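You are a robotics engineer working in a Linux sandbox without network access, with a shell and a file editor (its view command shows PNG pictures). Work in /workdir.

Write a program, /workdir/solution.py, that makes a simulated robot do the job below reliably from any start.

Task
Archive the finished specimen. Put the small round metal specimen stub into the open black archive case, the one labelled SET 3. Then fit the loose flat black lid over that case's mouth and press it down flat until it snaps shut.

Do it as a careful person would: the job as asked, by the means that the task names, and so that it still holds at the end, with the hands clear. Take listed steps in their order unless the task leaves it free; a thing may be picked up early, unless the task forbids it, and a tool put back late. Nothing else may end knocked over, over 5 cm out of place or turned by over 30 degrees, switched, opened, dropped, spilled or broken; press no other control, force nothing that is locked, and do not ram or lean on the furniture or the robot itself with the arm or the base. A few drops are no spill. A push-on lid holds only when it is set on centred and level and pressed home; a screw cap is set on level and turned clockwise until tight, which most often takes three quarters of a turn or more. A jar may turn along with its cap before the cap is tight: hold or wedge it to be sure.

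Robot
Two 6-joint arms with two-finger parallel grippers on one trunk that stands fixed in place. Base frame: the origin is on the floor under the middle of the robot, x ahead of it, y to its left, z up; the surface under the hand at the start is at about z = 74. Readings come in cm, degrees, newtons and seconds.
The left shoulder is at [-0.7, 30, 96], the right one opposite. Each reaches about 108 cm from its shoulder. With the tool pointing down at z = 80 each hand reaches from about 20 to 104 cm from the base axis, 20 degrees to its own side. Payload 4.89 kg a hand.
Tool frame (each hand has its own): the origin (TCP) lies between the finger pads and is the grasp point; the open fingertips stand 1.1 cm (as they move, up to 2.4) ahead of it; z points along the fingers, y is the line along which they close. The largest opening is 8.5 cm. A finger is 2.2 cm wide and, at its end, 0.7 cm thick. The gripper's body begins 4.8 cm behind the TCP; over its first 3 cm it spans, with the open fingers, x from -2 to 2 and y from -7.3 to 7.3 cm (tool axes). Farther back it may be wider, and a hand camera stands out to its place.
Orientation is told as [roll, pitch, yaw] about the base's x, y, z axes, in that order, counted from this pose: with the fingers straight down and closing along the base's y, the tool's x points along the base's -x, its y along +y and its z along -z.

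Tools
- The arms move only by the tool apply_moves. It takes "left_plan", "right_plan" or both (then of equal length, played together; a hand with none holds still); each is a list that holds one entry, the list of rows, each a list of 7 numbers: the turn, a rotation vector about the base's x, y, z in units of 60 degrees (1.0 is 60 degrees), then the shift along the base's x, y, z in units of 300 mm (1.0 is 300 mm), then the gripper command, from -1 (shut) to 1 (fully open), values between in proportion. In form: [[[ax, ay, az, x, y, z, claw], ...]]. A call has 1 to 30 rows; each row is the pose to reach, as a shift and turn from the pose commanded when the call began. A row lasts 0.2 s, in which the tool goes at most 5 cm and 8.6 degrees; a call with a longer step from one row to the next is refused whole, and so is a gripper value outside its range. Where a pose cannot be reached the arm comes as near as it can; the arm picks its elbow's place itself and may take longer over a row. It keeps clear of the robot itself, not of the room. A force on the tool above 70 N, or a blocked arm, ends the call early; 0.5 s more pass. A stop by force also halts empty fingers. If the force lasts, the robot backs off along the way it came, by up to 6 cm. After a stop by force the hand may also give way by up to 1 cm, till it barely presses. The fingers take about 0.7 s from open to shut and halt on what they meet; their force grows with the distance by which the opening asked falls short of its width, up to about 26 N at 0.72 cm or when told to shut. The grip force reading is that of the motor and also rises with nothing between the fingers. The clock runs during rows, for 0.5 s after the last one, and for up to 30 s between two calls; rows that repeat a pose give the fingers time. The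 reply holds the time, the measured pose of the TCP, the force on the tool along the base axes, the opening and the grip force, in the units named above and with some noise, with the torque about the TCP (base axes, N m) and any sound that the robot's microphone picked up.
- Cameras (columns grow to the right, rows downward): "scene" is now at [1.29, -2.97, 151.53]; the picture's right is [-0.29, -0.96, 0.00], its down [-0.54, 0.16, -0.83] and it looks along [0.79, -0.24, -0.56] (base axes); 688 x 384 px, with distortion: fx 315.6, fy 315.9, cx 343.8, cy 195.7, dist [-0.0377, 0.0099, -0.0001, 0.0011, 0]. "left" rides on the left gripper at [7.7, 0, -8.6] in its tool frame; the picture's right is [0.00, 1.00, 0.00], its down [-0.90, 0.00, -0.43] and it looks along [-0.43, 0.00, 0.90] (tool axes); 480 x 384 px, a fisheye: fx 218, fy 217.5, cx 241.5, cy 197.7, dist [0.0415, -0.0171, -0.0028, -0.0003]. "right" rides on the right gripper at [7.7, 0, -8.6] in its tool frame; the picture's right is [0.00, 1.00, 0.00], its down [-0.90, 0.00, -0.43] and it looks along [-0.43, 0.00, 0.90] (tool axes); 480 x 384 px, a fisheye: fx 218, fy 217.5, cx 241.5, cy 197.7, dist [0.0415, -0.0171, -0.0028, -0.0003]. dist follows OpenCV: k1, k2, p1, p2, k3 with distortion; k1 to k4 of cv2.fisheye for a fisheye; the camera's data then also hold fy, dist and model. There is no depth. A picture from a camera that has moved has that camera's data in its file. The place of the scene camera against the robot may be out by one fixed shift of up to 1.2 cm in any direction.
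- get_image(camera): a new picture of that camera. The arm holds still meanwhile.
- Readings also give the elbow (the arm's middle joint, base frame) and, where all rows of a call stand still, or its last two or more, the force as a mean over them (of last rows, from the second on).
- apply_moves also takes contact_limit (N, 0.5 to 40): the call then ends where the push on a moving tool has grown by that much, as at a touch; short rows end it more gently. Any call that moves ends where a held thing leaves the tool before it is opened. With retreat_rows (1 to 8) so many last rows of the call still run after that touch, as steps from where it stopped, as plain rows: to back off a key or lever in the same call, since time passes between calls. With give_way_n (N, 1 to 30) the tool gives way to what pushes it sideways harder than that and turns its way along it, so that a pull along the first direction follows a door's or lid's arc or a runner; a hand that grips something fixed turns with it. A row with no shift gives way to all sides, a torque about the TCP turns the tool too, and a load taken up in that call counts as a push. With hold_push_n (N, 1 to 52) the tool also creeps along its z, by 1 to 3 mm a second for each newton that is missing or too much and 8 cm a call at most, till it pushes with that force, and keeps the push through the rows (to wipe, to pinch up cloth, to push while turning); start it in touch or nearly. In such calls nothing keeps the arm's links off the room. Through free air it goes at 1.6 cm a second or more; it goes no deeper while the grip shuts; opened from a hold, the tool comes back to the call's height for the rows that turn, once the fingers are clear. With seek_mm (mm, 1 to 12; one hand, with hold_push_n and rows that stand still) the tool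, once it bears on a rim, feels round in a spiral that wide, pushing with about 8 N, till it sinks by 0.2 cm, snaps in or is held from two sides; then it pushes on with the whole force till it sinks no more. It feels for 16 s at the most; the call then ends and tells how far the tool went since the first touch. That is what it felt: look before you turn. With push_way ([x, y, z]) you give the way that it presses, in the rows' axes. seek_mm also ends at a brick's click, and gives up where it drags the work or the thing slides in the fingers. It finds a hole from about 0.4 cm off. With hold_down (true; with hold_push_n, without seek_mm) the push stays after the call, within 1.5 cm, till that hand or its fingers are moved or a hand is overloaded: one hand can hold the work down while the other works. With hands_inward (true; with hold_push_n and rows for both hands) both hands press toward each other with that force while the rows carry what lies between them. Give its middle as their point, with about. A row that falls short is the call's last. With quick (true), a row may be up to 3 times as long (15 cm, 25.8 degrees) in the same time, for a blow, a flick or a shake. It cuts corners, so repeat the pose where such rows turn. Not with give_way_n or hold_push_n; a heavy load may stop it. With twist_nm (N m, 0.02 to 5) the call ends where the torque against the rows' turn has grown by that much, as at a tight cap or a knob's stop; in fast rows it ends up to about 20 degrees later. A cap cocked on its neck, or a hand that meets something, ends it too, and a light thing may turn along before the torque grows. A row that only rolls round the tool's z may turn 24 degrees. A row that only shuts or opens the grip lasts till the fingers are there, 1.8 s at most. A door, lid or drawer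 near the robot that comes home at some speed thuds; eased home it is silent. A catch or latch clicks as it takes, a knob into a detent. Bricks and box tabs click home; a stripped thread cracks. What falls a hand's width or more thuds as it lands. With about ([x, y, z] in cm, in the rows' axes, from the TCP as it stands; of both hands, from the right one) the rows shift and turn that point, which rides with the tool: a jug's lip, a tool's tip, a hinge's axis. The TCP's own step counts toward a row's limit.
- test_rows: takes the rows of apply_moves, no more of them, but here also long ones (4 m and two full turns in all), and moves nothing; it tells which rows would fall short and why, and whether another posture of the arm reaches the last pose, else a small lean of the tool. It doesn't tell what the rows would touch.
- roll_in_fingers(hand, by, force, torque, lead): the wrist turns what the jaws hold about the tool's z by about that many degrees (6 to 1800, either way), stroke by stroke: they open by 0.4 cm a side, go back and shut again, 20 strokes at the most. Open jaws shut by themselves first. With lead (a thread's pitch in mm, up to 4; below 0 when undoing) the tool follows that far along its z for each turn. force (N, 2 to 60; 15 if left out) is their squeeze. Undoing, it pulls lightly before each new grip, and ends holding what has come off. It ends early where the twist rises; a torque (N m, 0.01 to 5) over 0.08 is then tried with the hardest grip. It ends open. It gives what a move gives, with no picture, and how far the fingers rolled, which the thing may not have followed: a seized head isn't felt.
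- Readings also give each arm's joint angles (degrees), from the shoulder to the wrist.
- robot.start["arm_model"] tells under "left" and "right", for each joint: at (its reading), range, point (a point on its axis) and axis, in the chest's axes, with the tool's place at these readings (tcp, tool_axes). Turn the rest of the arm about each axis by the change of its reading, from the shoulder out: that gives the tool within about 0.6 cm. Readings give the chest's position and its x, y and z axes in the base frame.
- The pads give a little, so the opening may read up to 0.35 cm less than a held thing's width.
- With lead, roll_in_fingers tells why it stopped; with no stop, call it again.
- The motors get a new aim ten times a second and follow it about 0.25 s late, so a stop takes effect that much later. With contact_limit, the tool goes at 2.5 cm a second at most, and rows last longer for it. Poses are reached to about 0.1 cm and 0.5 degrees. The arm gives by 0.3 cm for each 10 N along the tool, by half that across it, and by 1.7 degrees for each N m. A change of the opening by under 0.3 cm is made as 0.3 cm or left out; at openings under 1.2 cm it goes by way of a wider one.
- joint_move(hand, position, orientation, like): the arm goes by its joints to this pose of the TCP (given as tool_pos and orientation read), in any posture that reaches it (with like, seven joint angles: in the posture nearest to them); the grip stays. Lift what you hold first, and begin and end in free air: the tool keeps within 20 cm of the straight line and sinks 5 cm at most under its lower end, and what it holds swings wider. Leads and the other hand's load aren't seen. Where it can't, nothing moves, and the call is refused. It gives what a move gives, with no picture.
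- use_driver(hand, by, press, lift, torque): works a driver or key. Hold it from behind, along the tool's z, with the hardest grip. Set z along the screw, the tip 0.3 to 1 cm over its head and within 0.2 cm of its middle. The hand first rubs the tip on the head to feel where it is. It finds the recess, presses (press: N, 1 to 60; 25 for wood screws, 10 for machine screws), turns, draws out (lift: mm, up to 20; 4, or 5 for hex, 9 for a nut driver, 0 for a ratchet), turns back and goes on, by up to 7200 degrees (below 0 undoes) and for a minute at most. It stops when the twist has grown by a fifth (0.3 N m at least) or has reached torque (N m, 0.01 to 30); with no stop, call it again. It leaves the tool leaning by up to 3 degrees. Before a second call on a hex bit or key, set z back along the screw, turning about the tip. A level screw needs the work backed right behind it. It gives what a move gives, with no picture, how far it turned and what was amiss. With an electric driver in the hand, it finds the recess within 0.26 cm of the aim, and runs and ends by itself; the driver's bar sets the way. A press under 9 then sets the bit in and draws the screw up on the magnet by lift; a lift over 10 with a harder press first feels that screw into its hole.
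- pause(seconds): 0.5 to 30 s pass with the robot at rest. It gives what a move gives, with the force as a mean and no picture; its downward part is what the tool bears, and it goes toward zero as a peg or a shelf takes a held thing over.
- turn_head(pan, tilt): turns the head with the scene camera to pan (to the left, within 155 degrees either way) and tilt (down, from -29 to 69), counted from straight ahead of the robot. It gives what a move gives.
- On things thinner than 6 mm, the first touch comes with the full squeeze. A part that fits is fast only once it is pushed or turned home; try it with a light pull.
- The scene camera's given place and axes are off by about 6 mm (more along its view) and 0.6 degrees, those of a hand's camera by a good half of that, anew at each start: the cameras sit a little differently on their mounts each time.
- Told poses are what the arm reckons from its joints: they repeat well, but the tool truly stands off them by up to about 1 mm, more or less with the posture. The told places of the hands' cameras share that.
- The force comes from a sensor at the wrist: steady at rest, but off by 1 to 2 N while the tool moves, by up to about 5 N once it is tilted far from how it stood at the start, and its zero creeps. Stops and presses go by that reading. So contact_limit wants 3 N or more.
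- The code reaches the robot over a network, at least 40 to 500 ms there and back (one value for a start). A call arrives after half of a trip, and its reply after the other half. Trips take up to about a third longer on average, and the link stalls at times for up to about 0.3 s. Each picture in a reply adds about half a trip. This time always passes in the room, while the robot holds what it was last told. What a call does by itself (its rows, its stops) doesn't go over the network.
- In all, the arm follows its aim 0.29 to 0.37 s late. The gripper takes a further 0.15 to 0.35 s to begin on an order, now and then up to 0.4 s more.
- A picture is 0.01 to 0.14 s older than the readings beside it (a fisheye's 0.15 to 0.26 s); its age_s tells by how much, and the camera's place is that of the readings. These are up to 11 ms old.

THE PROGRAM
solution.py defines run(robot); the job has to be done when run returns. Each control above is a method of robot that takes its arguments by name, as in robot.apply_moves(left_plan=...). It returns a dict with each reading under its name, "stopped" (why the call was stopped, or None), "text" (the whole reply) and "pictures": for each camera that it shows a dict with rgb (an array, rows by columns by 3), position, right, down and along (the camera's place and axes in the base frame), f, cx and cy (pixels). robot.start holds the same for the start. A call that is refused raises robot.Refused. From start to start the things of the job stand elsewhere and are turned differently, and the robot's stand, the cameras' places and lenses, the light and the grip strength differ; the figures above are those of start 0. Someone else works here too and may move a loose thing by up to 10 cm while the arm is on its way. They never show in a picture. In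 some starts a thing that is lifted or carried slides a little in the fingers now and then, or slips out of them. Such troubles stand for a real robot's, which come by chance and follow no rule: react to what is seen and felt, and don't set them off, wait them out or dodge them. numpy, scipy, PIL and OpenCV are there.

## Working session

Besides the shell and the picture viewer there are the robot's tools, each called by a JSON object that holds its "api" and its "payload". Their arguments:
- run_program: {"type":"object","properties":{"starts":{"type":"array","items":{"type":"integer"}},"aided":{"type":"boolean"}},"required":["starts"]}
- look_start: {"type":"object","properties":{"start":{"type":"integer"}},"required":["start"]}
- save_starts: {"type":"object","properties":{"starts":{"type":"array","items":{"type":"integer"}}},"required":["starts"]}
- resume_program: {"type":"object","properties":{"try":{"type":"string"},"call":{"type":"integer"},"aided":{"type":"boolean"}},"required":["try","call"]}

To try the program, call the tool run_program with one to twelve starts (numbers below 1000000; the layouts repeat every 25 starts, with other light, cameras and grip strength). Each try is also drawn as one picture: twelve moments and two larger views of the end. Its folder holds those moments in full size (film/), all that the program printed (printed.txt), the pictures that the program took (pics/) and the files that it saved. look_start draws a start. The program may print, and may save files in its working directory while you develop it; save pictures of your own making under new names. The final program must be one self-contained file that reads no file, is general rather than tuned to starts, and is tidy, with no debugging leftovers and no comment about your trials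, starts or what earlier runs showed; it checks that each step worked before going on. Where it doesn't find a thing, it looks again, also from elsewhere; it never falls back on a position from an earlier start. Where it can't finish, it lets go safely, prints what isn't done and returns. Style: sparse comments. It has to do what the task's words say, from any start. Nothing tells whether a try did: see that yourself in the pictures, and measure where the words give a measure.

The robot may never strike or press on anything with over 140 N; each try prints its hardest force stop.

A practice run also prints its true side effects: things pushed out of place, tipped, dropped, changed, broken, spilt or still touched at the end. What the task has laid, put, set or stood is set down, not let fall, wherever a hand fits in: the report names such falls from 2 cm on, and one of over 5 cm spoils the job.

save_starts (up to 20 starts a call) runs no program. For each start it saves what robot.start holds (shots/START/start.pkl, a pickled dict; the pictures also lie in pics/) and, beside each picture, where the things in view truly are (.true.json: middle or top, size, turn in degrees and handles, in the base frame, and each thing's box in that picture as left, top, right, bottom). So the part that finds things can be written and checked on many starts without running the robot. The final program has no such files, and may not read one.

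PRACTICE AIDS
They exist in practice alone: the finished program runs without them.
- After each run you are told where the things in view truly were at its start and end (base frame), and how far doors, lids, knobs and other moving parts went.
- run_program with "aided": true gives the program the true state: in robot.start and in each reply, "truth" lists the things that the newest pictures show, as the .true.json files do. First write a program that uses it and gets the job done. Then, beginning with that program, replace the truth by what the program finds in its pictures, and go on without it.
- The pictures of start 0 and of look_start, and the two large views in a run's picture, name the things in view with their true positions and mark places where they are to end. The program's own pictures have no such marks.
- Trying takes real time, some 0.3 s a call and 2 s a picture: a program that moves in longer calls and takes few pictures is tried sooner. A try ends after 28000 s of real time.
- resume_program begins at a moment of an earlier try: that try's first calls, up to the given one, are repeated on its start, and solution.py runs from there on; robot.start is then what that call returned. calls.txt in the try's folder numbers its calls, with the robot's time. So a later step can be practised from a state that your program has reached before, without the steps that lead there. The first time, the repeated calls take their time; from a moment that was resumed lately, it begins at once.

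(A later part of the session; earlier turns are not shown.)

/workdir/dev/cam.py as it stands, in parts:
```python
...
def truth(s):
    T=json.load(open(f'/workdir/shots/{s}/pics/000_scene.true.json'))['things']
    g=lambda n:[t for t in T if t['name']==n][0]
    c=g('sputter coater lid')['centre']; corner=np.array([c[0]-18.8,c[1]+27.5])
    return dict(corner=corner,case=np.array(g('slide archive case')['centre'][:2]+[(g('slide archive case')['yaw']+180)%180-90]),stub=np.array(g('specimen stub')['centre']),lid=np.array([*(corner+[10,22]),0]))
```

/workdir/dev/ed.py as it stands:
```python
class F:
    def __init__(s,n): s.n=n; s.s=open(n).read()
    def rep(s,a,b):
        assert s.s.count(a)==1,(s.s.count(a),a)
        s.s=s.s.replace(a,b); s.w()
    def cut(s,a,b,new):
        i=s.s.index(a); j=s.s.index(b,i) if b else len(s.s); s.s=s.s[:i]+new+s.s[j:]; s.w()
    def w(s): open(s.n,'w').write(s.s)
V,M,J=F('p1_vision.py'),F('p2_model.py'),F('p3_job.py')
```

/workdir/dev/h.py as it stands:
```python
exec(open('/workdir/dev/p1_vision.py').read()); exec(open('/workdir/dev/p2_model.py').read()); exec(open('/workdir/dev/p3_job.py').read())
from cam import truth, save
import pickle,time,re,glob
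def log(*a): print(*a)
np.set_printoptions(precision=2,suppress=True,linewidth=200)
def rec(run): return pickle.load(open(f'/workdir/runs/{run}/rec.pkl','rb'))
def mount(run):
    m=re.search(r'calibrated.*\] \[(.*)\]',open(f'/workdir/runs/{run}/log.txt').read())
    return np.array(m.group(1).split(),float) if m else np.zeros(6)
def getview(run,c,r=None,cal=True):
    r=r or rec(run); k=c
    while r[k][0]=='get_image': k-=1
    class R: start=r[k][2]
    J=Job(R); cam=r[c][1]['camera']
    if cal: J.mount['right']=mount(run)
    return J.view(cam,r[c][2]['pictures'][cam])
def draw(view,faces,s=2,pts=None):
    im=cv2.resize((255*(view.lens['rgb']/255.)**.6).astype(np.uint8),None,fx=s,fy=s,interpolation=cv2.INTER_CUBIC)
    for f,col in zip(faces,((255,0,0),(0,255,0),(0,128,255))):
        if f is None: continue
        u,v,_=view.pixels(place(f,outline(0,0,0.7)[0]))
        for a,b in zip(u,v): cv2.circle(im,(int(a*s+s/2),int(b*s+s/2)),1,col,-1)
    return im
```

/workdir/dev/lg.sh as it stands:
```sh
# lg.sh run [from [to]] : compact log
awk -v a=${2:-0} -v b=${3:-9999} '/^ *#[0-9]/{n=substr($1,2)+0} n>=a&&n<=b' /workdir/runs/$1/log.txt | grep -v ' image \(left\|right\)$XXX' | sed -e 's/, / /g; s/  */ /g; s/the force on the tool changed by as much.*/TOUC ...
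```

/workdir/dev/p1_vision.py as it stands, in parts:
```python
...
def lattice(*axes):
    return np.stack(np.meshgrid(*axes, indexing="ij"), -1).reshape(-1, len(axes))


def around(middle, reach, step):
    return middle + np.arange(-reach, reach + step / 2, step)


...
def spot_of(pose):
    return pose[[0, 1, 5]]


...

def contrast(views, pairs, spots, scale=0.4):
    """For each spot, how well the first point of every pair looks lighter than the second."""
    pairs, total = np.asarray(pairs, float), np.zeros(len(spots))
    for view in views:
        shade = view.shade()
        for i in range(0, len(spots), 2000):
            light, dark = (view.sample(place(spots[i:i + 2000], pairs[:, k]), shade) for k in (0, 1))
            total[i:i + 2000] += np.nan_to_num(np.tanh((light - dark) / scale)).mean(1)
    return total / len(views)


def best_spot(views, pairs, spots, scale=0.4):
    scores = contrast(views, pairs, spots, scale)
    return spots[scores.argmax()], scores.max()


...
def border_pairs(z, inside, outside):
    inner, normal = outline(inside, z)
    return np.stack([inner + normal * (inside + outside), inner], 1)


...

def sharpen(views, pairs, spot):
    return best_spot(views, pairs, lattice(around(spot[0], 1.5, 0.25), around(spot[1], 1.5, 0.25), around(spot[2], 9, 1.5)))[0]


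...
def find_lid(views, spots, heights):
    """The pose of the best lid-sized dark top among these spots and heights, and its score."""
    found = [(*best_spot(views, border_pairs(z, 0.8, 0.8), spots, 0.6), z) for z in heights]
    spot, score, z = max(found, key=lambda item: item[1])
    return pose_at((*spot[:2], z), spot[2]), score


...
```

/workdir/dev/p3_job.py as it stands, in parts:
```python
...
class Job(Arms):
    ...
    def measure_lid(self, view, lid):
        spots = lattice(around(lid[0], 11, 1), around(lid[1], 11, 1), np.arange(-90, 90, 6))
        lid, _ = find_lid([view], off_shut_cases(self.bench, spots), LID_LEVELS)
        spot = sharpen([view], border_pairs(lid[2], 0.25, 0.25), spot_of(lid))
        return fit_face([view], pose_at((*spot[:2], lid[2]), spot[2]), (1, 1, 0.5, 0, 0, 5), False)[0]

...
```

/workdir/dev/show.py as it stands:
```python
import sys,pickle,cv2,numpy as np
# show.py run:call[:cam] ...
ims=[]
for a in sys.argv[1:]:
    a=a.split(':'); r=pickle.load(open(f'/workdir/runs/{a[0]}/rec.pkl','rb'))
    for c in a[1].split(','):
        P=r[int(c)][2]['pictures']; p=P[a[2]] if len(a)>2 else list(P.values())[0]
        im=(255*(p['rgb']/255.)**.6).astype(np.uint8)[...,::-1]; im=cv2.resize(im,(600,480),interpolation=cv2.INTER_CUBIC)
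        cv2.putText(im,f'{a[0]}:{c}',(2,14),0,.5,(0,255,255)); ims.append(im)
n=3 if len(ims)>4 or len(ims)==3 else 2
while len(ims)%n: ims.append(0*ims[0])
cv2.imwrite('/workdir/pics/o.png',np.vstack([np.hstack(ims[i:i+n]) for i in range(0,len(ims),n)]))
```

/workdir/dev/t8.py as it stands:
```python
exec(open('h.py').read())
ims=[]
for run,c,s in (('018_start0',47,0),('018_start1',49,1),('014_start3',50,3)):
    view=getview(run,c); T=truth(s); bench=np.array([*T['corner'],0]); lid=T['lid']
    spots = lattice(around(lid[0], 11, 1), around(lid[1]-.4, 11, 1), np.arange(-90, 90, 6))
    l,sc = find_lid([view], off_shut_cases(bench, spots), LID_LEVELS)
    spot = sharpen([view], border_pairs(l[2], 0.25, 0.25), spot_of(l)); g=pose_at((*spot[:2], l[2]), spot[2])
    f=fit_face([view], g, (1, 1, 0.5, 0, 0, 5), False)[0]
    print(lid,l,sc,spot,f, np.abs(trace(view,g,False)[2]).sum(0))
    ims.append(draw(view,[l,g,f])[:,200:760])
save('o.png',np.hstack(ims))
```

```bash
cd /workdir/dev && python3 t8.py; cat cam.py; ls ../runs; ls ../shots | wc -l; nproc
```

```text
[54. -5.  0.] [57.  -5.4 78.1  0.   0.   0. ] 0.6340205073356628 [56.75 -4.9   0.  ] None [ 0. 22.  0.]
[ 54. -10.   0.] [ 57.  -10.4  78.1   0.    0.    0. ] 0.6273549199104309 [ 56.   -10.15   0.  ] None [ 0. 24.  0.]
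[ 59. -10.   0.] [ 61.  -10.4  78.1   0.    0.    0. ] 0.6243072748184204 [60.  -9.9  0. ] None [ 0. 23.  0.]
import numpy as np, cv2, pickle, json
def project(pic, P):
    d = np.asarray(P, float) - pic['position']
    x, y, z = d @ pic['right'], d @ pic['down'], d @ pic['along']
    k = pic['dist']
    if pic['model'] == 'fisheye':
        r = np.hypot(x, y) + 1e-9
        t = np.arctan2(r, z); t2 = t*t
        s = t*(1+t2*(k[0]+t2*(k[1]+t2*(k[2]+t2*k[3]))))/r
        u, v = x*s, y*s
    else:
        x, y = x/z, y/z; r2 = x*x+y*y
        s = 1+r2*(k[0]+r2*(k[1]+r2*k[4]))
        u = x*s+2*k[2]*x*y+k[3]*(r2+2*x*x); v = y*s+k[2]*(r2+2*y*y)+2*k[3]*x*y
    return np.stack([pic['f']*u+pic['cx'], pic['fy']*v+pic['cy']], -1)
def ray(pic, uv):
    uv=np.asarray(uv,float).reshape(-1,1,2)
    K=np.array([[pic['f'],0,pic['cx']],[0,pic['fy'],pic['cy']],[0,0,1]])
    if pic['model']=='fisheye': n=cv2.fisheye.undistortPoints(uv,K,np.array(pic['dist'],float))
    else: n=cv2.undistortPoints(uv,K,np.array(pic['dist'],float))
    n=n.reshape(-1,2)
    d=n[:,:1]*pic['right']+n[:,1:]*pic['down']+pic['along']
    return d/np.linalg.norm(d,axis=1,keepdims=True)
def tri(obs):
    A=np.zeros((3,3));b=np.zeros(3)
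    for pic,uv in obs:
        d=ray(pic,uv)[0];M=np.eye(3)-np.outer(d,d);A+=M;b+=M@pic['position']
    return np.linalg.solve(A,b)
def ortho(pic,z,x0,x1,y0,y1,s=6,grid=True):
    xs=np.arange(x1,x0,-1/s); ys=np.arange(y1,y0,-1/s)
    X,Y=np.meshgrid(xs,ys,indexing='ij')
    uv=project(pic,np.stack([X,Y,np.full_like(X,z)],-1)).astype(np.float32)
    im=cv2.remap(pic['rgb'],uv[...,0],uv[...,1],cv2.INTER_CUBIC)
    if grid:
        for x in range(int(np.ceil(x0/10))*10,int(x1),10):
            r=min(int((x1-x)*s),len(im)-1); im[r,::4]=(255,0,0); cv2.putText(im,str(x),(0,r),0,.4,(255,0,0))
        for y in range(int(np.ceil(y0/10))*10,int(y1),10):
            c=min(int((y1-y)*s),im.shape[1]-1); im[::4,c]=(255,0,0); cv2.putText(im,str(y),(c,10),0,.4,(255,0,0))
    return im
def start(s): return pickle.load(open(f'/workdir/shots/{s}/start.pkl','rb'))
def loadpic(path):
    j=json.load(open(path.replace('.png','.json')))
    for k in ('position','right','down','along','dist'): j[k]=np.array(j[k],float)
    j['rgb']=cv2.imread(path)[...,::-1].copy(); return j
def save(n,im): cv2.imwrite('/workdir/pics/'+n,np.ascontiguousarray(im[...,::-1]))
def truth(s):
    T=json.load(open(f'/workdir/shots/{s}/pics/000_scene.true.json'))['things']
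    g=lambda n:[t for t in T if t['name']==n][0]
    c=g('sputter coater lid')['centre']; corner=np.array([c[0]-18.8,c[1]+27.5])
    return dict(corner=corner,case=np.array(g('slide archive case')['centre'][:2]+[(g('slide archive case')['yaw']+180)%180-90]),stub=np.array(g('specimen stub')['centre']),lid=np.array([*(corner+[10,22]),0]))
002_start1
004_start4
005_start4
006_start4
007_start4
008_start4
009_start4
012_start4
013_start0
014_start0
014_start11
014_start3
015_start11
016_start11
017_start13
018_start0
018_start1
018_start11
018_start5
65
2
```

View /workdir/start0/pics/000_scene.png

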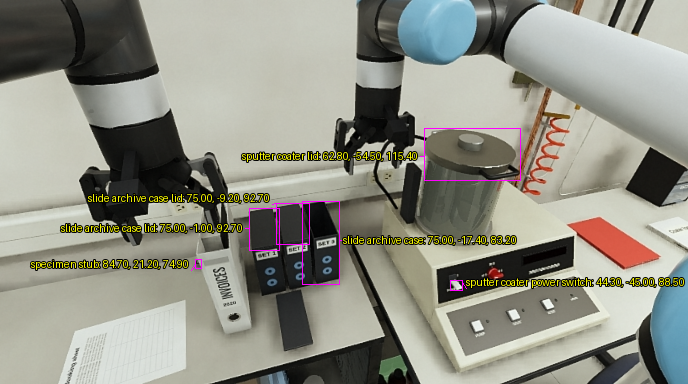

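View /workdir/pics/o.png

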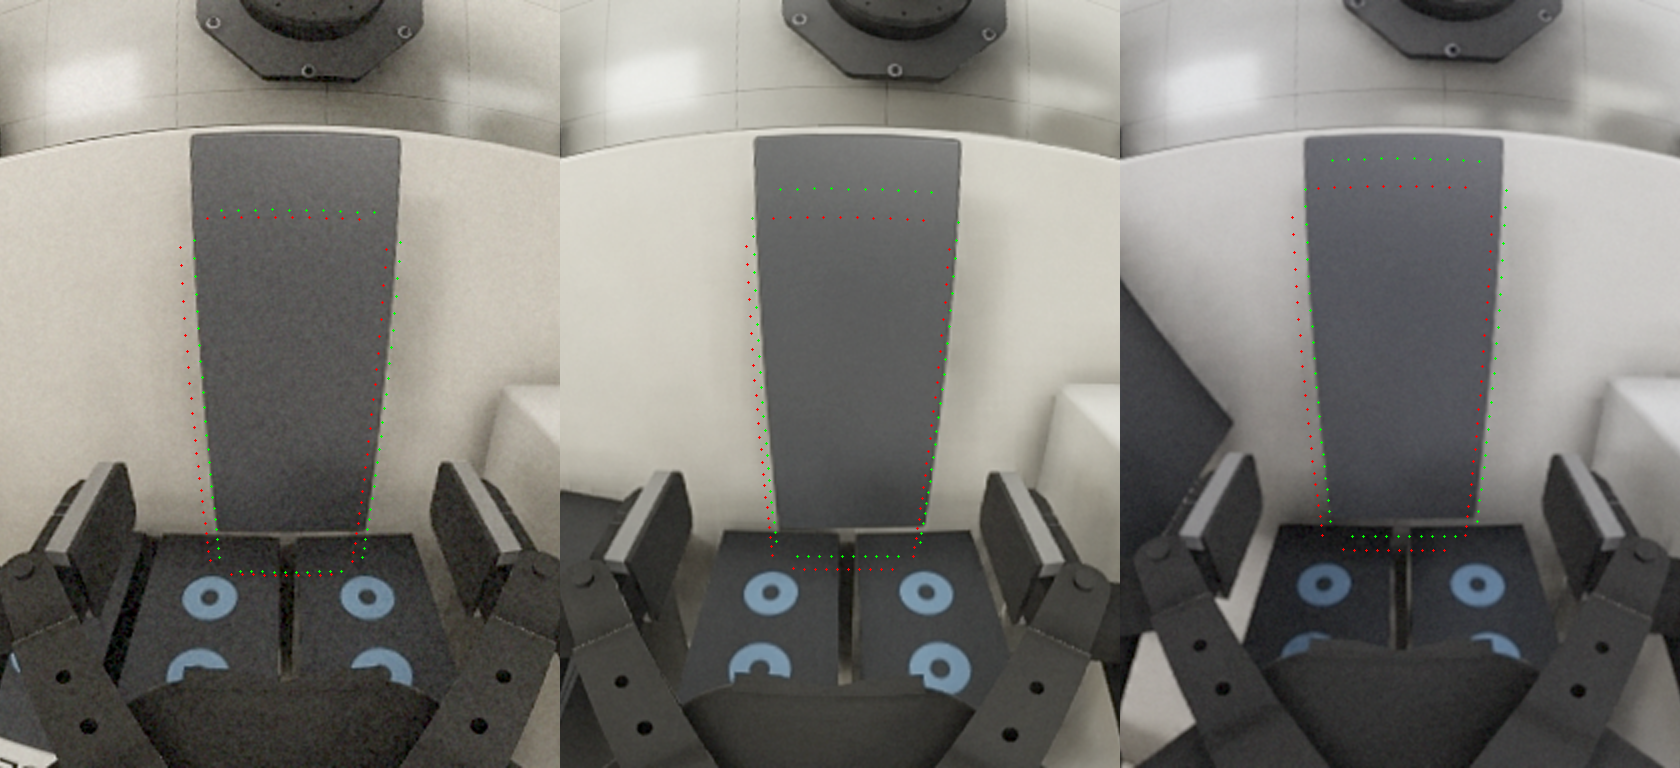

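```bash
cd /workdir/dev && bash lg.sh 018_start11 | cut -c1-150
```

```text
 #1 t2.0 l [52.48 19.67 119.99] [0.0 0.0 0.0] w8.51 g0.0 F[0.0 -0.1 0.0] 
 #2 t3.3 r [53.73 -27.47 120.02] [0.0 -0.1 0.0] w8.51 g0.1 F[0.4 0.4 -0.6] 
 #3 t6.2 l [76.03 30.63 113.04] [0.0 0.0 0.0] w8.51 g0.0 F[-0.2 -0.5 -0.4] 
 #4 image left
 #5 t9.1 r [62.17 -5.35 115.98] [0.0 0.0 0.0] w8.51 g0.0 F[-0.2 -0.4 0.0] 
 #6 image right
 #7 t11.6 r [72.17 -20.46 116.0] [0.2 0.1 0.5] w8.51 g0.1 F[0.0 0.6 -0.3] 
 #8 image right
bench [ 49.12 -27.67 0. ] 0.36 case [ 80.12 -16.67 92.4 0. 0. 0. ] lid [59.12 -5.67 78.1 0. 0. 0. ] 0.73
spot stub [57.72 19.33 0. ] 0.55
 #9 t15.4 r [83.08 -16.62 102.38] [0.0 -0.3 0.0] w8.51 g0.0 F[0.3 0.3 0.2] 
 #10 image right
into [ 80.07 -17.49 92.4 -0. -0. -0.16]
 #11 t20.7 r [80.03 -22.56 105.46] [-0.2 0.4 -90.3] w8.51 g0.1 F[0.3 0.6 -0.2] 
 #12 image right
 #13 t25.5 r [80.07 -17.48 103.35] [-0.1 0.0 -0.1] w8.51 g0.0 F[0.5 0.0 -0.2] 
 #14 t30.4 r [80.1 -12.47 101.49] [-0.1 0.0 89.5] w8.51 g0.0 F[0.0 -0.6 -0.2] 
 #15 image right
calibrated 3 [ 79.98 -17.46 92.4 -0. -0. -0.83] [-0.26 -0.04 -0.22 -0.06 0.61 1.07]
bench [ 49.05 -26.91 -0.42]
 #16 t33.4 l [61.56 45.03 114.05] [0.0 -0.1 0.0] w8.51 g0.1 F[-0.1 -0.6 0.2] 
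 #17 t34.9 r [80.1 -12.47 101.48] [-0.1 0.0 89.5] w5.25 g0.0 F[0.0 -0.5 -0.4] 
 #18 t40.8 r [58.21 -4.98 101.44] [0.0 -20.2 0.3] w5.25 g0.2 F[0.2 1.1 -0.4] 
 #19 t44.1 r [54.89 19.31 82.59] [-0.2 -19.9 0.1] w5.25 g0.0 F[-0.3 1.1 0.0] 
 #20 image right
stub near [57.44 19.24 74.9 ] 0.97
 #21 t45.4 r [55.52 19.27 80.32] [0.3 -20.0 0.0] w5.22 g0.1 F[0.2 1.3 0.2] 
 #22 t48.1 r [56.65 19.19 76.89] [-0.2 -19.8 -0.4] w5.25 g0.2 F[-0.3 1.0 -0.2] CL 
 #23 t49.9 r [56.66 19.23 76.93] [-0.2 -19.8 -0.4] w2.41 g29.5 F[-0.5 1.2 -0.1] 
 #24 t51.2 r [56.67 19.23 78.95] [0.3 -20.0 0.1] w2.41 g29.3 F[-0.5 1.0 -0.8] 
insertion [ 78.09 -17.43 91.6 -8. 0. 89.17]
 #25 t56.0 r [52.3 1.09 99.84] [0.0 -20.0 0.2] w2.41 g29.9 F[-0.3 1.6 -1.1] 
 #26 t62.2 r [76.89 -17.43 99.76] [-8.0 -0.1 89.2] w2.37 g29.4 F[-0.4 0.6 -0.5] 
 #27 image right
case check [ 80.08 -17.46 92.4 -0. 0. -0.45]
 #28 t65.7 r [77.79 -17.41 93.93] [-7.9 -0.1 89.4] w2.37 g30.3 F[0.0 0.2 0.1] CL 
 #29 image right
case check [ 80.01 -17.53 92.4 0. 0. -1.07]
 #30 t68.2 r [78.06 -17.46 91.63] [-8.0 -0.1 88.9] w2.37 g29.8 F[-0.6 0.5 0.1] CL 
 #31 t69.7 r [78.07 -17.45 91.63] [-8.0 -0.1 88.9] w3.59 g0.0 F[-0.8 0.5 0.3] thud
 #32 t71.4 r [76.99 -17.41 99.79] [-8.0 0.4 89.4] w3.59 g0.1 F[0.6 0.7 -0.7] 
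 #33 t73.3 r [76.96 -17.41 99.77] [-7.9 0.4 89.4] w8.47 g0.1 F[0.6 0.6 -0.5] 
 #34 t78.5 r [70.19 -11.1 99.8] [-0.1 -0.4 -0.2] w8.47 g0.1 F[0.8 0.1 0.3] 
 #35 t80.8 r [60.62 -5.65 85.04] [0.0 0.1 -0.2] w8.47 g0.0 F[0.8 0.5 0.2] 
 #36 image right
lid [59. -5.13 77.92 0. -0. -0.76]
 #37 t82.7 r [58.69 -5.12 80.52] [-0.1 -9.7 -0.8] w8.47 g0.1 F[0.1 0.7 0.0] 
 #38 t84.4 r [58.68 -5.12 79.38] [0.2 -10.3 -0.8] w8.47 g0.1 F[-0.1 0.6 0.0] CL 
 #39 t86.9 r [58.67 -5.11 79.39] [0.2 -10.3 -0.7] w7.22 g30.0 F[-0.5 0.8 1.7] 
 #40 t88.2 r [58.79 -5.16 82.32] [-0.1 -9.7 -0.6] w7.22 g29.8 F[0.1 0.5 -0.9] 
 #41 image right
in hand [ 0.05 0. -1.34 -0. 10. 0. ] [ 0.06 -0.19 -1.54 -0. 10.4 0.15]
 #42 t91.2 r [58.22 -4.9 98.36] [-0.1 -9.8 -0.6] w7.22 g29.6 F[0.4 0.6 -0.9] 
 #43 t94.7 r [80.87 -7.51 98.24] [0.2 -10.3 -1.2] w7.22 g30.3 F[-0.6 1.3 -0.7] 
 #44 image right
side [ 79.83 -17.53 92.4 0. 0. -0.16]
 #45 t97.4 r [75.47 -17.48 99.39] [0.1 -9.9 -0.1] w7.22 g29.5 F[0.5 1.0 -0.8] 
 #46 image right
in hand [ 0.08 -0.18 -1.56 0.01 10.38 0.19]
 #47 t99.2 r [79.5 -17.4 96.49] [-0.1 -10.4 -0.1] w7.22 g29.6 F[-0.2 0.8 -0.2] 
 #48 t100.3 r [79.49 -17.37 95.35] [-0.1 -10.5 -0.6] w7.22 g29.9 F[-0.1 0.8 -0.1] 
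 #49 t103.7 r [79.44 -17.26 94.46] [0.0 -10.4 -0.6] w7.22 g29.7 F[0.2 0.6 0.8] CL row 14  TOUCH
 #50 t105.2 pause r [79.44 -17.26 94.46] [-0.1 -10.4 -0.6] w7.22 g29.4 F[0.2 0.7 0.5] ['seconds'] 
seat [-0.03 0.09 -0.06 -0.12 -0.02 -0.25]
 #51 t107.2 r [79.45 -17.26 94.28] [0.1 -10.7 -0.6] w7.22 g30.1 F[-3.9 -1.0 21.0] ['hold_push_n' 'push_way'] 
 #52 t109.1 r [79.56 -17.24 94.12] [-0.1 -11.1 -0.5] w7.22 g30.0 F[-2.0 1.6 33.7] ['hold_push_n' 'push_way'] snap
 #53 t111.0 r [79.52 -17.28 94.07] [0.5 -10.8 -0.3] w7.25 g30.0 F[1.9 0.9 1.6] ['hold_push_n' 'push_way'] 
 #54 t112.5 r [79.51 -17.29 93.97] [0.1 -10.6 -0.2] w7.62 g0.1 F[0.3 0.0 0.7] 
 #55 t113.8 r [79.48 -17.28 96.94] [0.0 -10.6 -0.2] w7.62 g0.0 F[0.0 0.7 -0.7] 
 #56 t116.7 r [61.12 -21.03 115.99] [0.0 0.1 -0.4] w7.62 g0.2 F[0.5 0.2 0.2] 
```

```bash
cd /workdir/dev && cat > /tmp/e.py <<'EOF'
from ed import *
V.rep('''def contrast(views, pairs, spots, scale=0.4):''','''def contrast(views, pairs, spots, scale=0.4, floor=-1.0):''')
V.rep('''np.nan_to_num(np.tanh((light - dark) / scale)).mean(1)''','''np.nan_to_num(np.tanh((light - dark) / scale)).clip(floor).mean(1)''')
V.rep('''def best_spot(views, pairs, spots, scale=0.4):
    scores = contrast(views, pairs, spots, scale)''','''def best_spot(views, pairs, spots, scale=0.4, floor=-1.0):
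    scores = contrast(views, pairs, spots, scale, floor)''')
V.rep('''def sharpen(views, pairs, spot):
    return best_spot(views, pairs, lattice(around(spot[0], 1.5, 0.25), around(spot[1], 1.5, 0.25), around(spot[2], 9, 1.5)))[0]''',
'''def sharpen(views, pairs, spot, floor=-1.0):
    spots = lattice(around(spot[0], 1.5, 0.25), around(spot[1], 1.5, 0.25), around(spot[2], 9, 1.5))
    return best_spot(views, pairs, spots, floor=floor)[0]''')
V.rep('''border_pairs(z, 0.8, 0.8), spots, 0.6), z)''','''border_pairs(z, 0.8, 0.8), spots, 0.6, 0.0), z)''')
J.rep('''border_pairs(lid[2], 0.25, 0.25), spot_of(lid))''','''border_pairs(lid[2], 0.25, 0.25), spot_of(lid), 0.0)''')
EOF
python3 - <<'EOF'
import sys; sys.path.insert(0,'/workdir/dev'); exec(open('/tmp/e.py').read())
EOF
cat > t8.py <<'EOF'
exec(open('h.py').read())
for run,c,s in (('018_start0',47,0),('018_start1',49,1),('014_start3',50,3),('018_start11',36,11)):
    view=getview(run,c); T=truth(s); bench=np.array([*T['corner'],0]); lid=T['lid']
    class R: start=rec(run)[0][2]
    J=Job(R); J.bench=bench
    for d in ((0,0,0),(.5,-.4,0),(-.3,.7,0)):
        t=time.time(); print(lid,J.measure_lid(view,lid+d),time.time()-t)
EOF
python3 t8.py; bash lg.sh 018_start5 | cut -c1-150 | tail -42
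```

```text
[54. -5.  0.] [53.99 -4.97 77.97 -0.   -0.    0.25] 0.23218917846679688
[54. -5.  0.] [53.99 -4.97 77.97 -0.   -0.    0.25] 0.22781062126159668
[54. -5.  0.] [53.99 -4.97 77.97 -0.   -0.    0.25] 0.2679941654205322
[ 54. -10.   0.] [ 54.05 -10.06  77.97   0.    -0.     0.37] 0.23441481590270996
[ 54. -10.   0.] [ 54.05 -10.06  77.97   0.    -0.     0.37] 0.19083285331726074
[ 54. -10.   0.] [ 54.05 -10.06  77.97   0.    -0.     0.37] 0.20793962478637695
[ 59. -10.   0.] [59.02 -9.97 77.78  0.    0.    0.11] 0.20817208290100098
[ 59. -10.   0.] [59.02 -9.97 77.78  0.    0.    0.11] 0.22479748725891113
[ 59. -10.   0.] [59.02 -9.97 77.78  0.    0.    0.11] 0.2209453582763672
[59. -5.  0.] [59.   -5.12 77.92  0.   -0.   -0.76] 0.19158601760864258
[59. -5.  0.] [59.   -5.12 77.92  0.   -0.   -0.76] 0.1944286823272705
[59. -5.  0.] [59.   -5.12 77.92  0.   -0.   -0.76] 0.21127796173095703
 #48 t107.3 r [54.93 14.35 76.87] [0.0 -10.2 0.0] w2.44 g34.9 F[0.1 -0.4 0.2] 
 #49 t108.7 r [54.97 14.26 78.87] [0.0 -10.2 0.0] w2.44 g34.3 F[0.0 0.1 -0.5] 
insertion [ 80.77 -24.58 91.98 12. -8. -96.09]
 #50 t113.8 r [58.13 -5.08 99.7] [0.0 -9.8 0.0] w2.44 g35.0 F[0.1 0.4 -0.9] 
 #51 t119.6 r [79.29 -23.34 99.65] [12.3 -8.1 -96.2] w2.44 g34.4 F[0.2 0.2 -0.1] 
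 #52 image right
case check [ 82.36 -24.11 92.4 -0. -0. -6.18]
 #53 t123.6 r [80.38 -24.25 93.77] [12.2 -8.1 -96.2] w2.44 g35.0 F[0.1 0.0 -0.2] CL 
 #54 image right
case check [ 82.37 -24.1 92.4 -0. -0. -6.19]
 #55 t126.0 r [80.82 -24.61 92.04] [11.6 -7.8 -96.1] w2.44 g34.7 F[0.1 -0.1 0.0] CL 
 #56 t127.6 r [80.82 -24.61 92.04] [11.6 -7.8 -96.1] w3.6 g0.1 F[0.2 -0.1 0.1] thud
 #57 t129.2 r [79.23 -23.37 99.65] [12.0 -8.2 -96.1] w3.6 g0.0 F[0.8 -0.4 -0.6] 
 #58 t131.2 r [79.23 -23.38 99.65] [12.0 -8.2 -96.1] w8.52 g0.0 F[0.5 -0.3 -0.5] 
 #59 t137.2 r [70.2 -17.05 99.62] [0.1 0.1 0.5] w8.52 g0.1 F[-0.1 -0.1 -0.1] 
 #60 t139.8 r [60.9 -5.91 85.09] [0.0 0.2 0.0] w8.52 g0.1 F[-0.4 -0.7 0.4] 
 #61 image right
lid [59. -5.05 77.93 -0. -0. 0.03]
 #62 t142.0 r [56.77 -5.09 80.37] [0.0 -7.1 -0.1] w8.52 g0.0 F[-0.1 0.0 -0.3] 
 #63 t143.8 r [56.82 -5.09 79.33] [0.0 -7.1 -0.1] w8.52 g0.0 F[-0.2 0.1 -0.3] CL 
 #64 t146.0 r [56.81 -5.09 79.36] [0.0 -7.1 -0.1] w7.2 g34.7 F[-0.2 -0.1 -0.2] 
 #65 t147.4 r [56.87 -5.01 82.39] [0.0 -7.1 -0.1] w7.2 g35.0 F[0.3 0.2 -0.8] 
 #66 image right
in hand [ 2.03 0. -1.52 -0. 7. 0. ] [ 2.07 -0.02 -1.7 0.02 6.65 0.34]
 #67 t150.9 r [58.17 -11.19 98.22] [0.0 -7.0 -0.1] w7.2 g34.4 F[0.2 0.0 -0.9] 
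 #68 t154.1 r [78.26 -13.68 98.28] [0.2 -7.3 -5.8] w7.2 g35.0 F[-0.6 0.3 -0.8] 
 #69 image right
side None
MISHAP the case was not seen beside the lid
 #70 image right
side None
MISHAP the case was not seen beside the lid
 #71 image right
side None
MISHAP the case was not seen beside the lid
 #72 image right
side None
MISHAP the case was not seen beside the lid
 #73 image right
side None
MISHAP the case was not seen beside the lid
 #74 t161.0 r [61.29 -21.08 116.01] [-0.1 0.2 -0.1] w7.2 g34.3 F[-0.2 -0.3 -0.7] 
```

```bash
cd /workdir/dev && python3 show.py 018_start5:69,54,66 018_start11:44,46,10
```

```text
(no output)
```

View /workdir/pics/o.png

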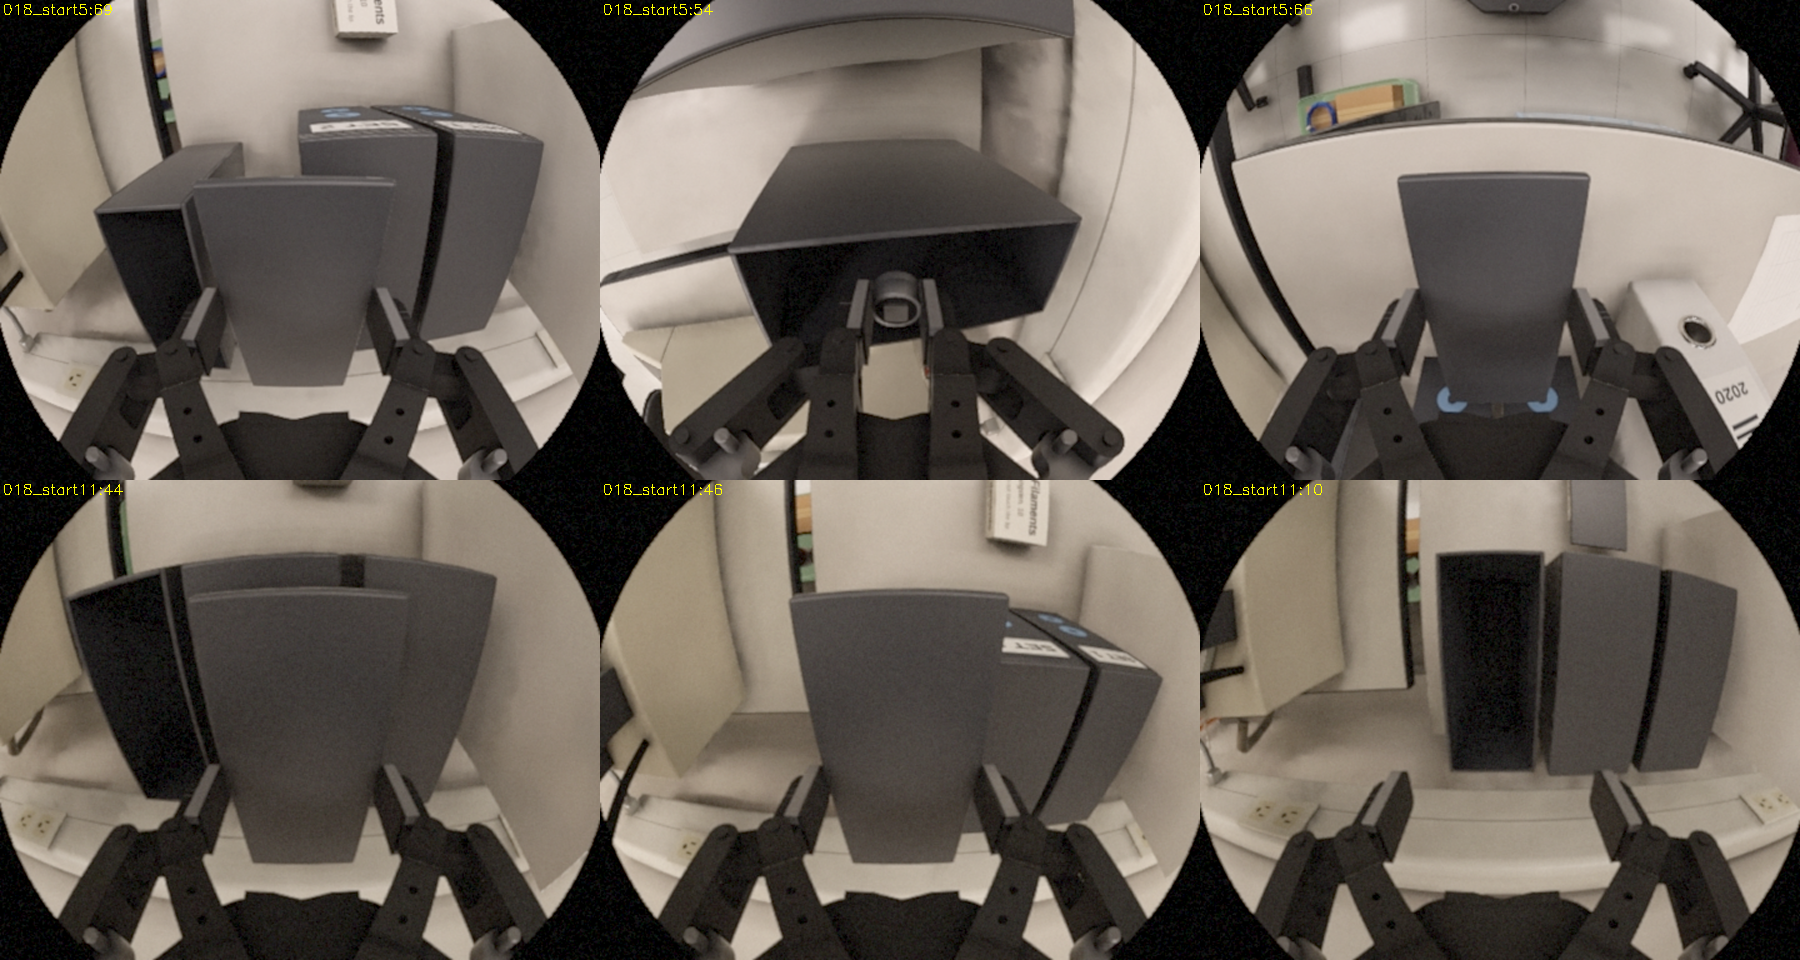

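```bash
cd /workdir/dev && bash lg.sh 018_start5 14 48 | cut -c1-150; cat ../runs/018_start5/printed.txt; python3 - <<'EOF'
exec(open('h.py').read())
for s in range(25):
    T=truth(s); print(s,T['corner'],np.round(T['case']-[*T['corner'],0],1),np.round(T['stub'][:2]-T['corner'],1))
EOF
```

```text
 #14 t29.5 r [82.91 -21.69 107.98] [-0.1 0.0 -6.3] w8.52 g0.0 F[-0.3 -0.2 -0.1] 
 #15 t34.3 r [83.25 -19.7 105.42] [0.1 0.2 84.1] w8.52 g0.0 F[-0.2 -0.2 0.1] 
 #16 image right
calibrated 3 [ 82.41 -24.15 92.4 -0. -0. -6.09] [ 0.12 -0.24 -0.5 -0.14 0.69 0.31]
bench [ 49.24 -27.15 0.13]
 #17 t39.6 r [61.25 -21.17 115.96] [0.1 -0.4 0.0] w8.52 g0.1 F[-0.1 0.1 -0.2] 
 #18 t41.4 l [75.29 30.51 112.97] [0.0 -0.1 0.1] w5.24 g0.0 F[0.0 -0.3 0.3] 
 #19 t46.8 l [67.47 18.9 82.77] [0.1 -9.9 -90.1] w5.24 g0.1 F[-0.2 0.6 -0.3] 
 #20 image left
stub near [67.74 17.95 74.9 ] 0.96
 #21 t48.4 l [67.82 18.83 80.46] [0.1 -9.9 -90.0] w5.24 g0.2 F[0.0 0.8 0.4] 
 #22 t51.2 l [67.69 18.37 76.85] [0.1 -9.9 -90.0] w5.24 g0.0 F[0.2 0.6 0.5] CL 
 #23 t53.0 l [67.68 18.37 76.87] [-0.1 -9.9 -90.0] w2.44 g34.6 F[0.0 0.4 0.7] 
 #24 t54.4 l [67.78 18.27 78.89] [-0.1 -10.0 -90.0] w2.44 g34.8 F[0.4 0.6 -0.7] 
 #25 t56.7 l [64.11 18.87 78.9] [0.1 -10.2 -60.0] w0.0 g26.9 F[0.2 0.5 -0.2] row 8  the held thing left the tool; the commanded pose is now the measur
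 #26 t58.5 pause r [61.26 -21.17 115.95] [0.1 -0.4 0.0] w8.52 g0.1 F[-0.3 -0.2 0.1] ['seconds'] 
MISHAP the stub slipped out of the left hand
 #27 t60.6 l [64.11 18.86 78.9] [0.0 -10.2 -60.1] w8.52 g0.1 F[0.3 0.5 0.3] 
 #28 t64.9 l [75.09 30.94 112.98] [0.0 0.0 0.3] w8.52 g0.1 F[-0.1 -0.1 0.2] 
 #29 image left
spot stub [63.73 17.89 0.13] 0.58
 #30 t67.0 l [75.1 30.93 112.98] [0.0 0.0 0.3] w5.24 g0.1 F[-0.3 -0.5 0.1] 
 #31 t71.8 l [63.34 19.17 82.77] [0.1 -10.0 -75.1] w5.24 g0.0 F[0.1 0.7 -0.4] 
 #32 image left
stub near [63.81 18.06 74.9 ] 0.97
 #33 t73.3 l [63.57 19.02 80.45] [0.0 -10.0 -75.1] w5.24 g0.0 F[-0.3 0.5 0.1] 
 #34 t76.1 l [63.68 18.46 76.9] [0.0 -10.0 -75.1] w5.24 g0.1 F[0.4 0.0 0.0] CL 
 #35 t77.9 l [63.68 18.46 76.91] [0.1 -10.0 -75.1] w2.44 g35.1 F[0.3 0.2 0.3] 
 #36 t79.3 l [63.79 18.36 78.82] [0.0 -10.0 -75.1] w2.44 g34.5 F[-0.1 0.8 -0.3] 
 #37 t81.5 l [54.99 15.18 78.89] [-0.1 -10.0 -59.9] w2.44 g34.7 F[0.1 0.7 -0.9] 
 #38 t85.3 l [54.96 15.18 77.0] [-0.1 -10.0 -60.0] w2.44 g34.1 F[0.0 0.3 0.3] CL row 16  TOUCH
 #39 t87.1 pause r [61.26 -21.17 115.95] [0.1 -0.4 0.0] w8.52 g0.1 F[-0.1 0.2 -0.2] ['seconds'] 
 #40 t88.7 l [54.96 15.18 77.0] [-0.2 -10.0 -60.0] w4.48 g0.0 F[-0.1 0.5 -0.2] 
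 #41 t90.3 l [54.44 16.06 82.88] [-0.1 -10.0 -60.0] w4.48 g0.0 F[-0.1 0.4 -0.6] 
 #42 t94.6 l [61.07 44.96 113.99] [0.1 0.0 0.3] w4.48 g0.0 F[0.0 -0.7 -0.3] 
 #43 t96.5 r [61.26 -21.17 115.95] [0.1 -0.4 0.0] w5.24 g0.0 F[-0.4 -0.3 -0.4] 
 #44 t101.3 r [53.71 14.9 82.86] [-0.2 -9.7 0.1] w5.24 g0.1 F[0.2 0.1 -0.4] 
 #45 image right
stub near [55.3 14.3 74.9] 0.99
 #46 t102.9 r [54.36 14.25 80.34] [0.0 -10.1 0.0] w5.24 g0.1 F[-0.2 0.0 -0.1] 
 #47 t105.5 r [54.93 14.35 76.85] [0.0 -10.2 0.0] w5.24 g0.0 F[0.4 -0.4 -0.4] CL 
 #48 t107.3 r [54.93 14.35 76.87] [0.0 -10.2 0.0] w2.44 g34.9 F[0.1 -0.4 0.2] 
store_stub: the stub slipped out of the left hand
shut_case: the case was not seen beside the lid
shut_case: the case was not seen beside the lid
shut_case: the case was not seen beside the lid
shut_case: the case was not seen beside the lid
shut_case: the case was not seen beside the lid
gave up on shut_case
0 [ 44. -27.] [31.   9.6  0. ] [40.7 48.2]
1 [ 44. -32.] [29.   5.7 -6. ] [32.8 44.2]
2 [ 54. -32.] [23.8  6.9 -9. ] [41.6 65.3]
3 [ 49. -32.] [10.1  5.1 33. ] [35.8 73.4]
4 [ 44. -27.] [22.5  5.2 24. ] [34.7 59.9]
5 [ 49. -27.] [33.4  2.9 -6. ] [18.7 44.4]
6 [ 54. -27.] [31.   9.6  0. ] [35.7 67. ]
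7 [ 49. -32.] [ 18.2   5.  -29. ] [38.8 46.5]
8 [ 44. -37.] [22.   3.1 11. ] [40.5 44.2]
9 [ 54. -32.] [ 18.5   4.3 -22. ] [31.7 76.1]
10 [ 54. -37.] [25.4  2.4 -2. ] [20.6 45.6]
11 [ 49. -27.] [31.   9.6  0. ] [ 8.6 46.4]
12 [ 49. -37.] [14.2  5.3 -5. ] [31.2 58.1]
13 [ 44. -32.] [ 10.    6.8 -16. ] [42.3 70.3]
14 [ 54. -32.] [24.8  4.8 -7. ] [28.8 65.1]
15 [ 44. -37.] [ 7.1  4.5 10. ] [37.9 70.1]
16 [ 44. -37.] [ 10.5   8.8 -26. ] [30.5 59.2]
17 [ 44. -32.] [21.6  7.5  2. ] [36.7 73. ]
18 [ 49. -27.] [ 17.9   5.6 -29. ] [37.1 47. ]
19 [ 49. -37.] [ 7.8  8.5 13. ] [40.3 51.5]
20 [ 49. -27.] [ 9.4  7.3 40. ] [37.  68.6]
21 [ 44. -32.] [19.1  4.7 -7. ] [31. 65.]
22 [ 49. -32.] [31.   9.6  0. ] [10.8 45. ]
23 [ 54. -27.] [14.2  6.2 73. ] [30.2 74.4]
24 [ 49. -32.] [11.6  8.6 33. ] [33.2 75.7]
```

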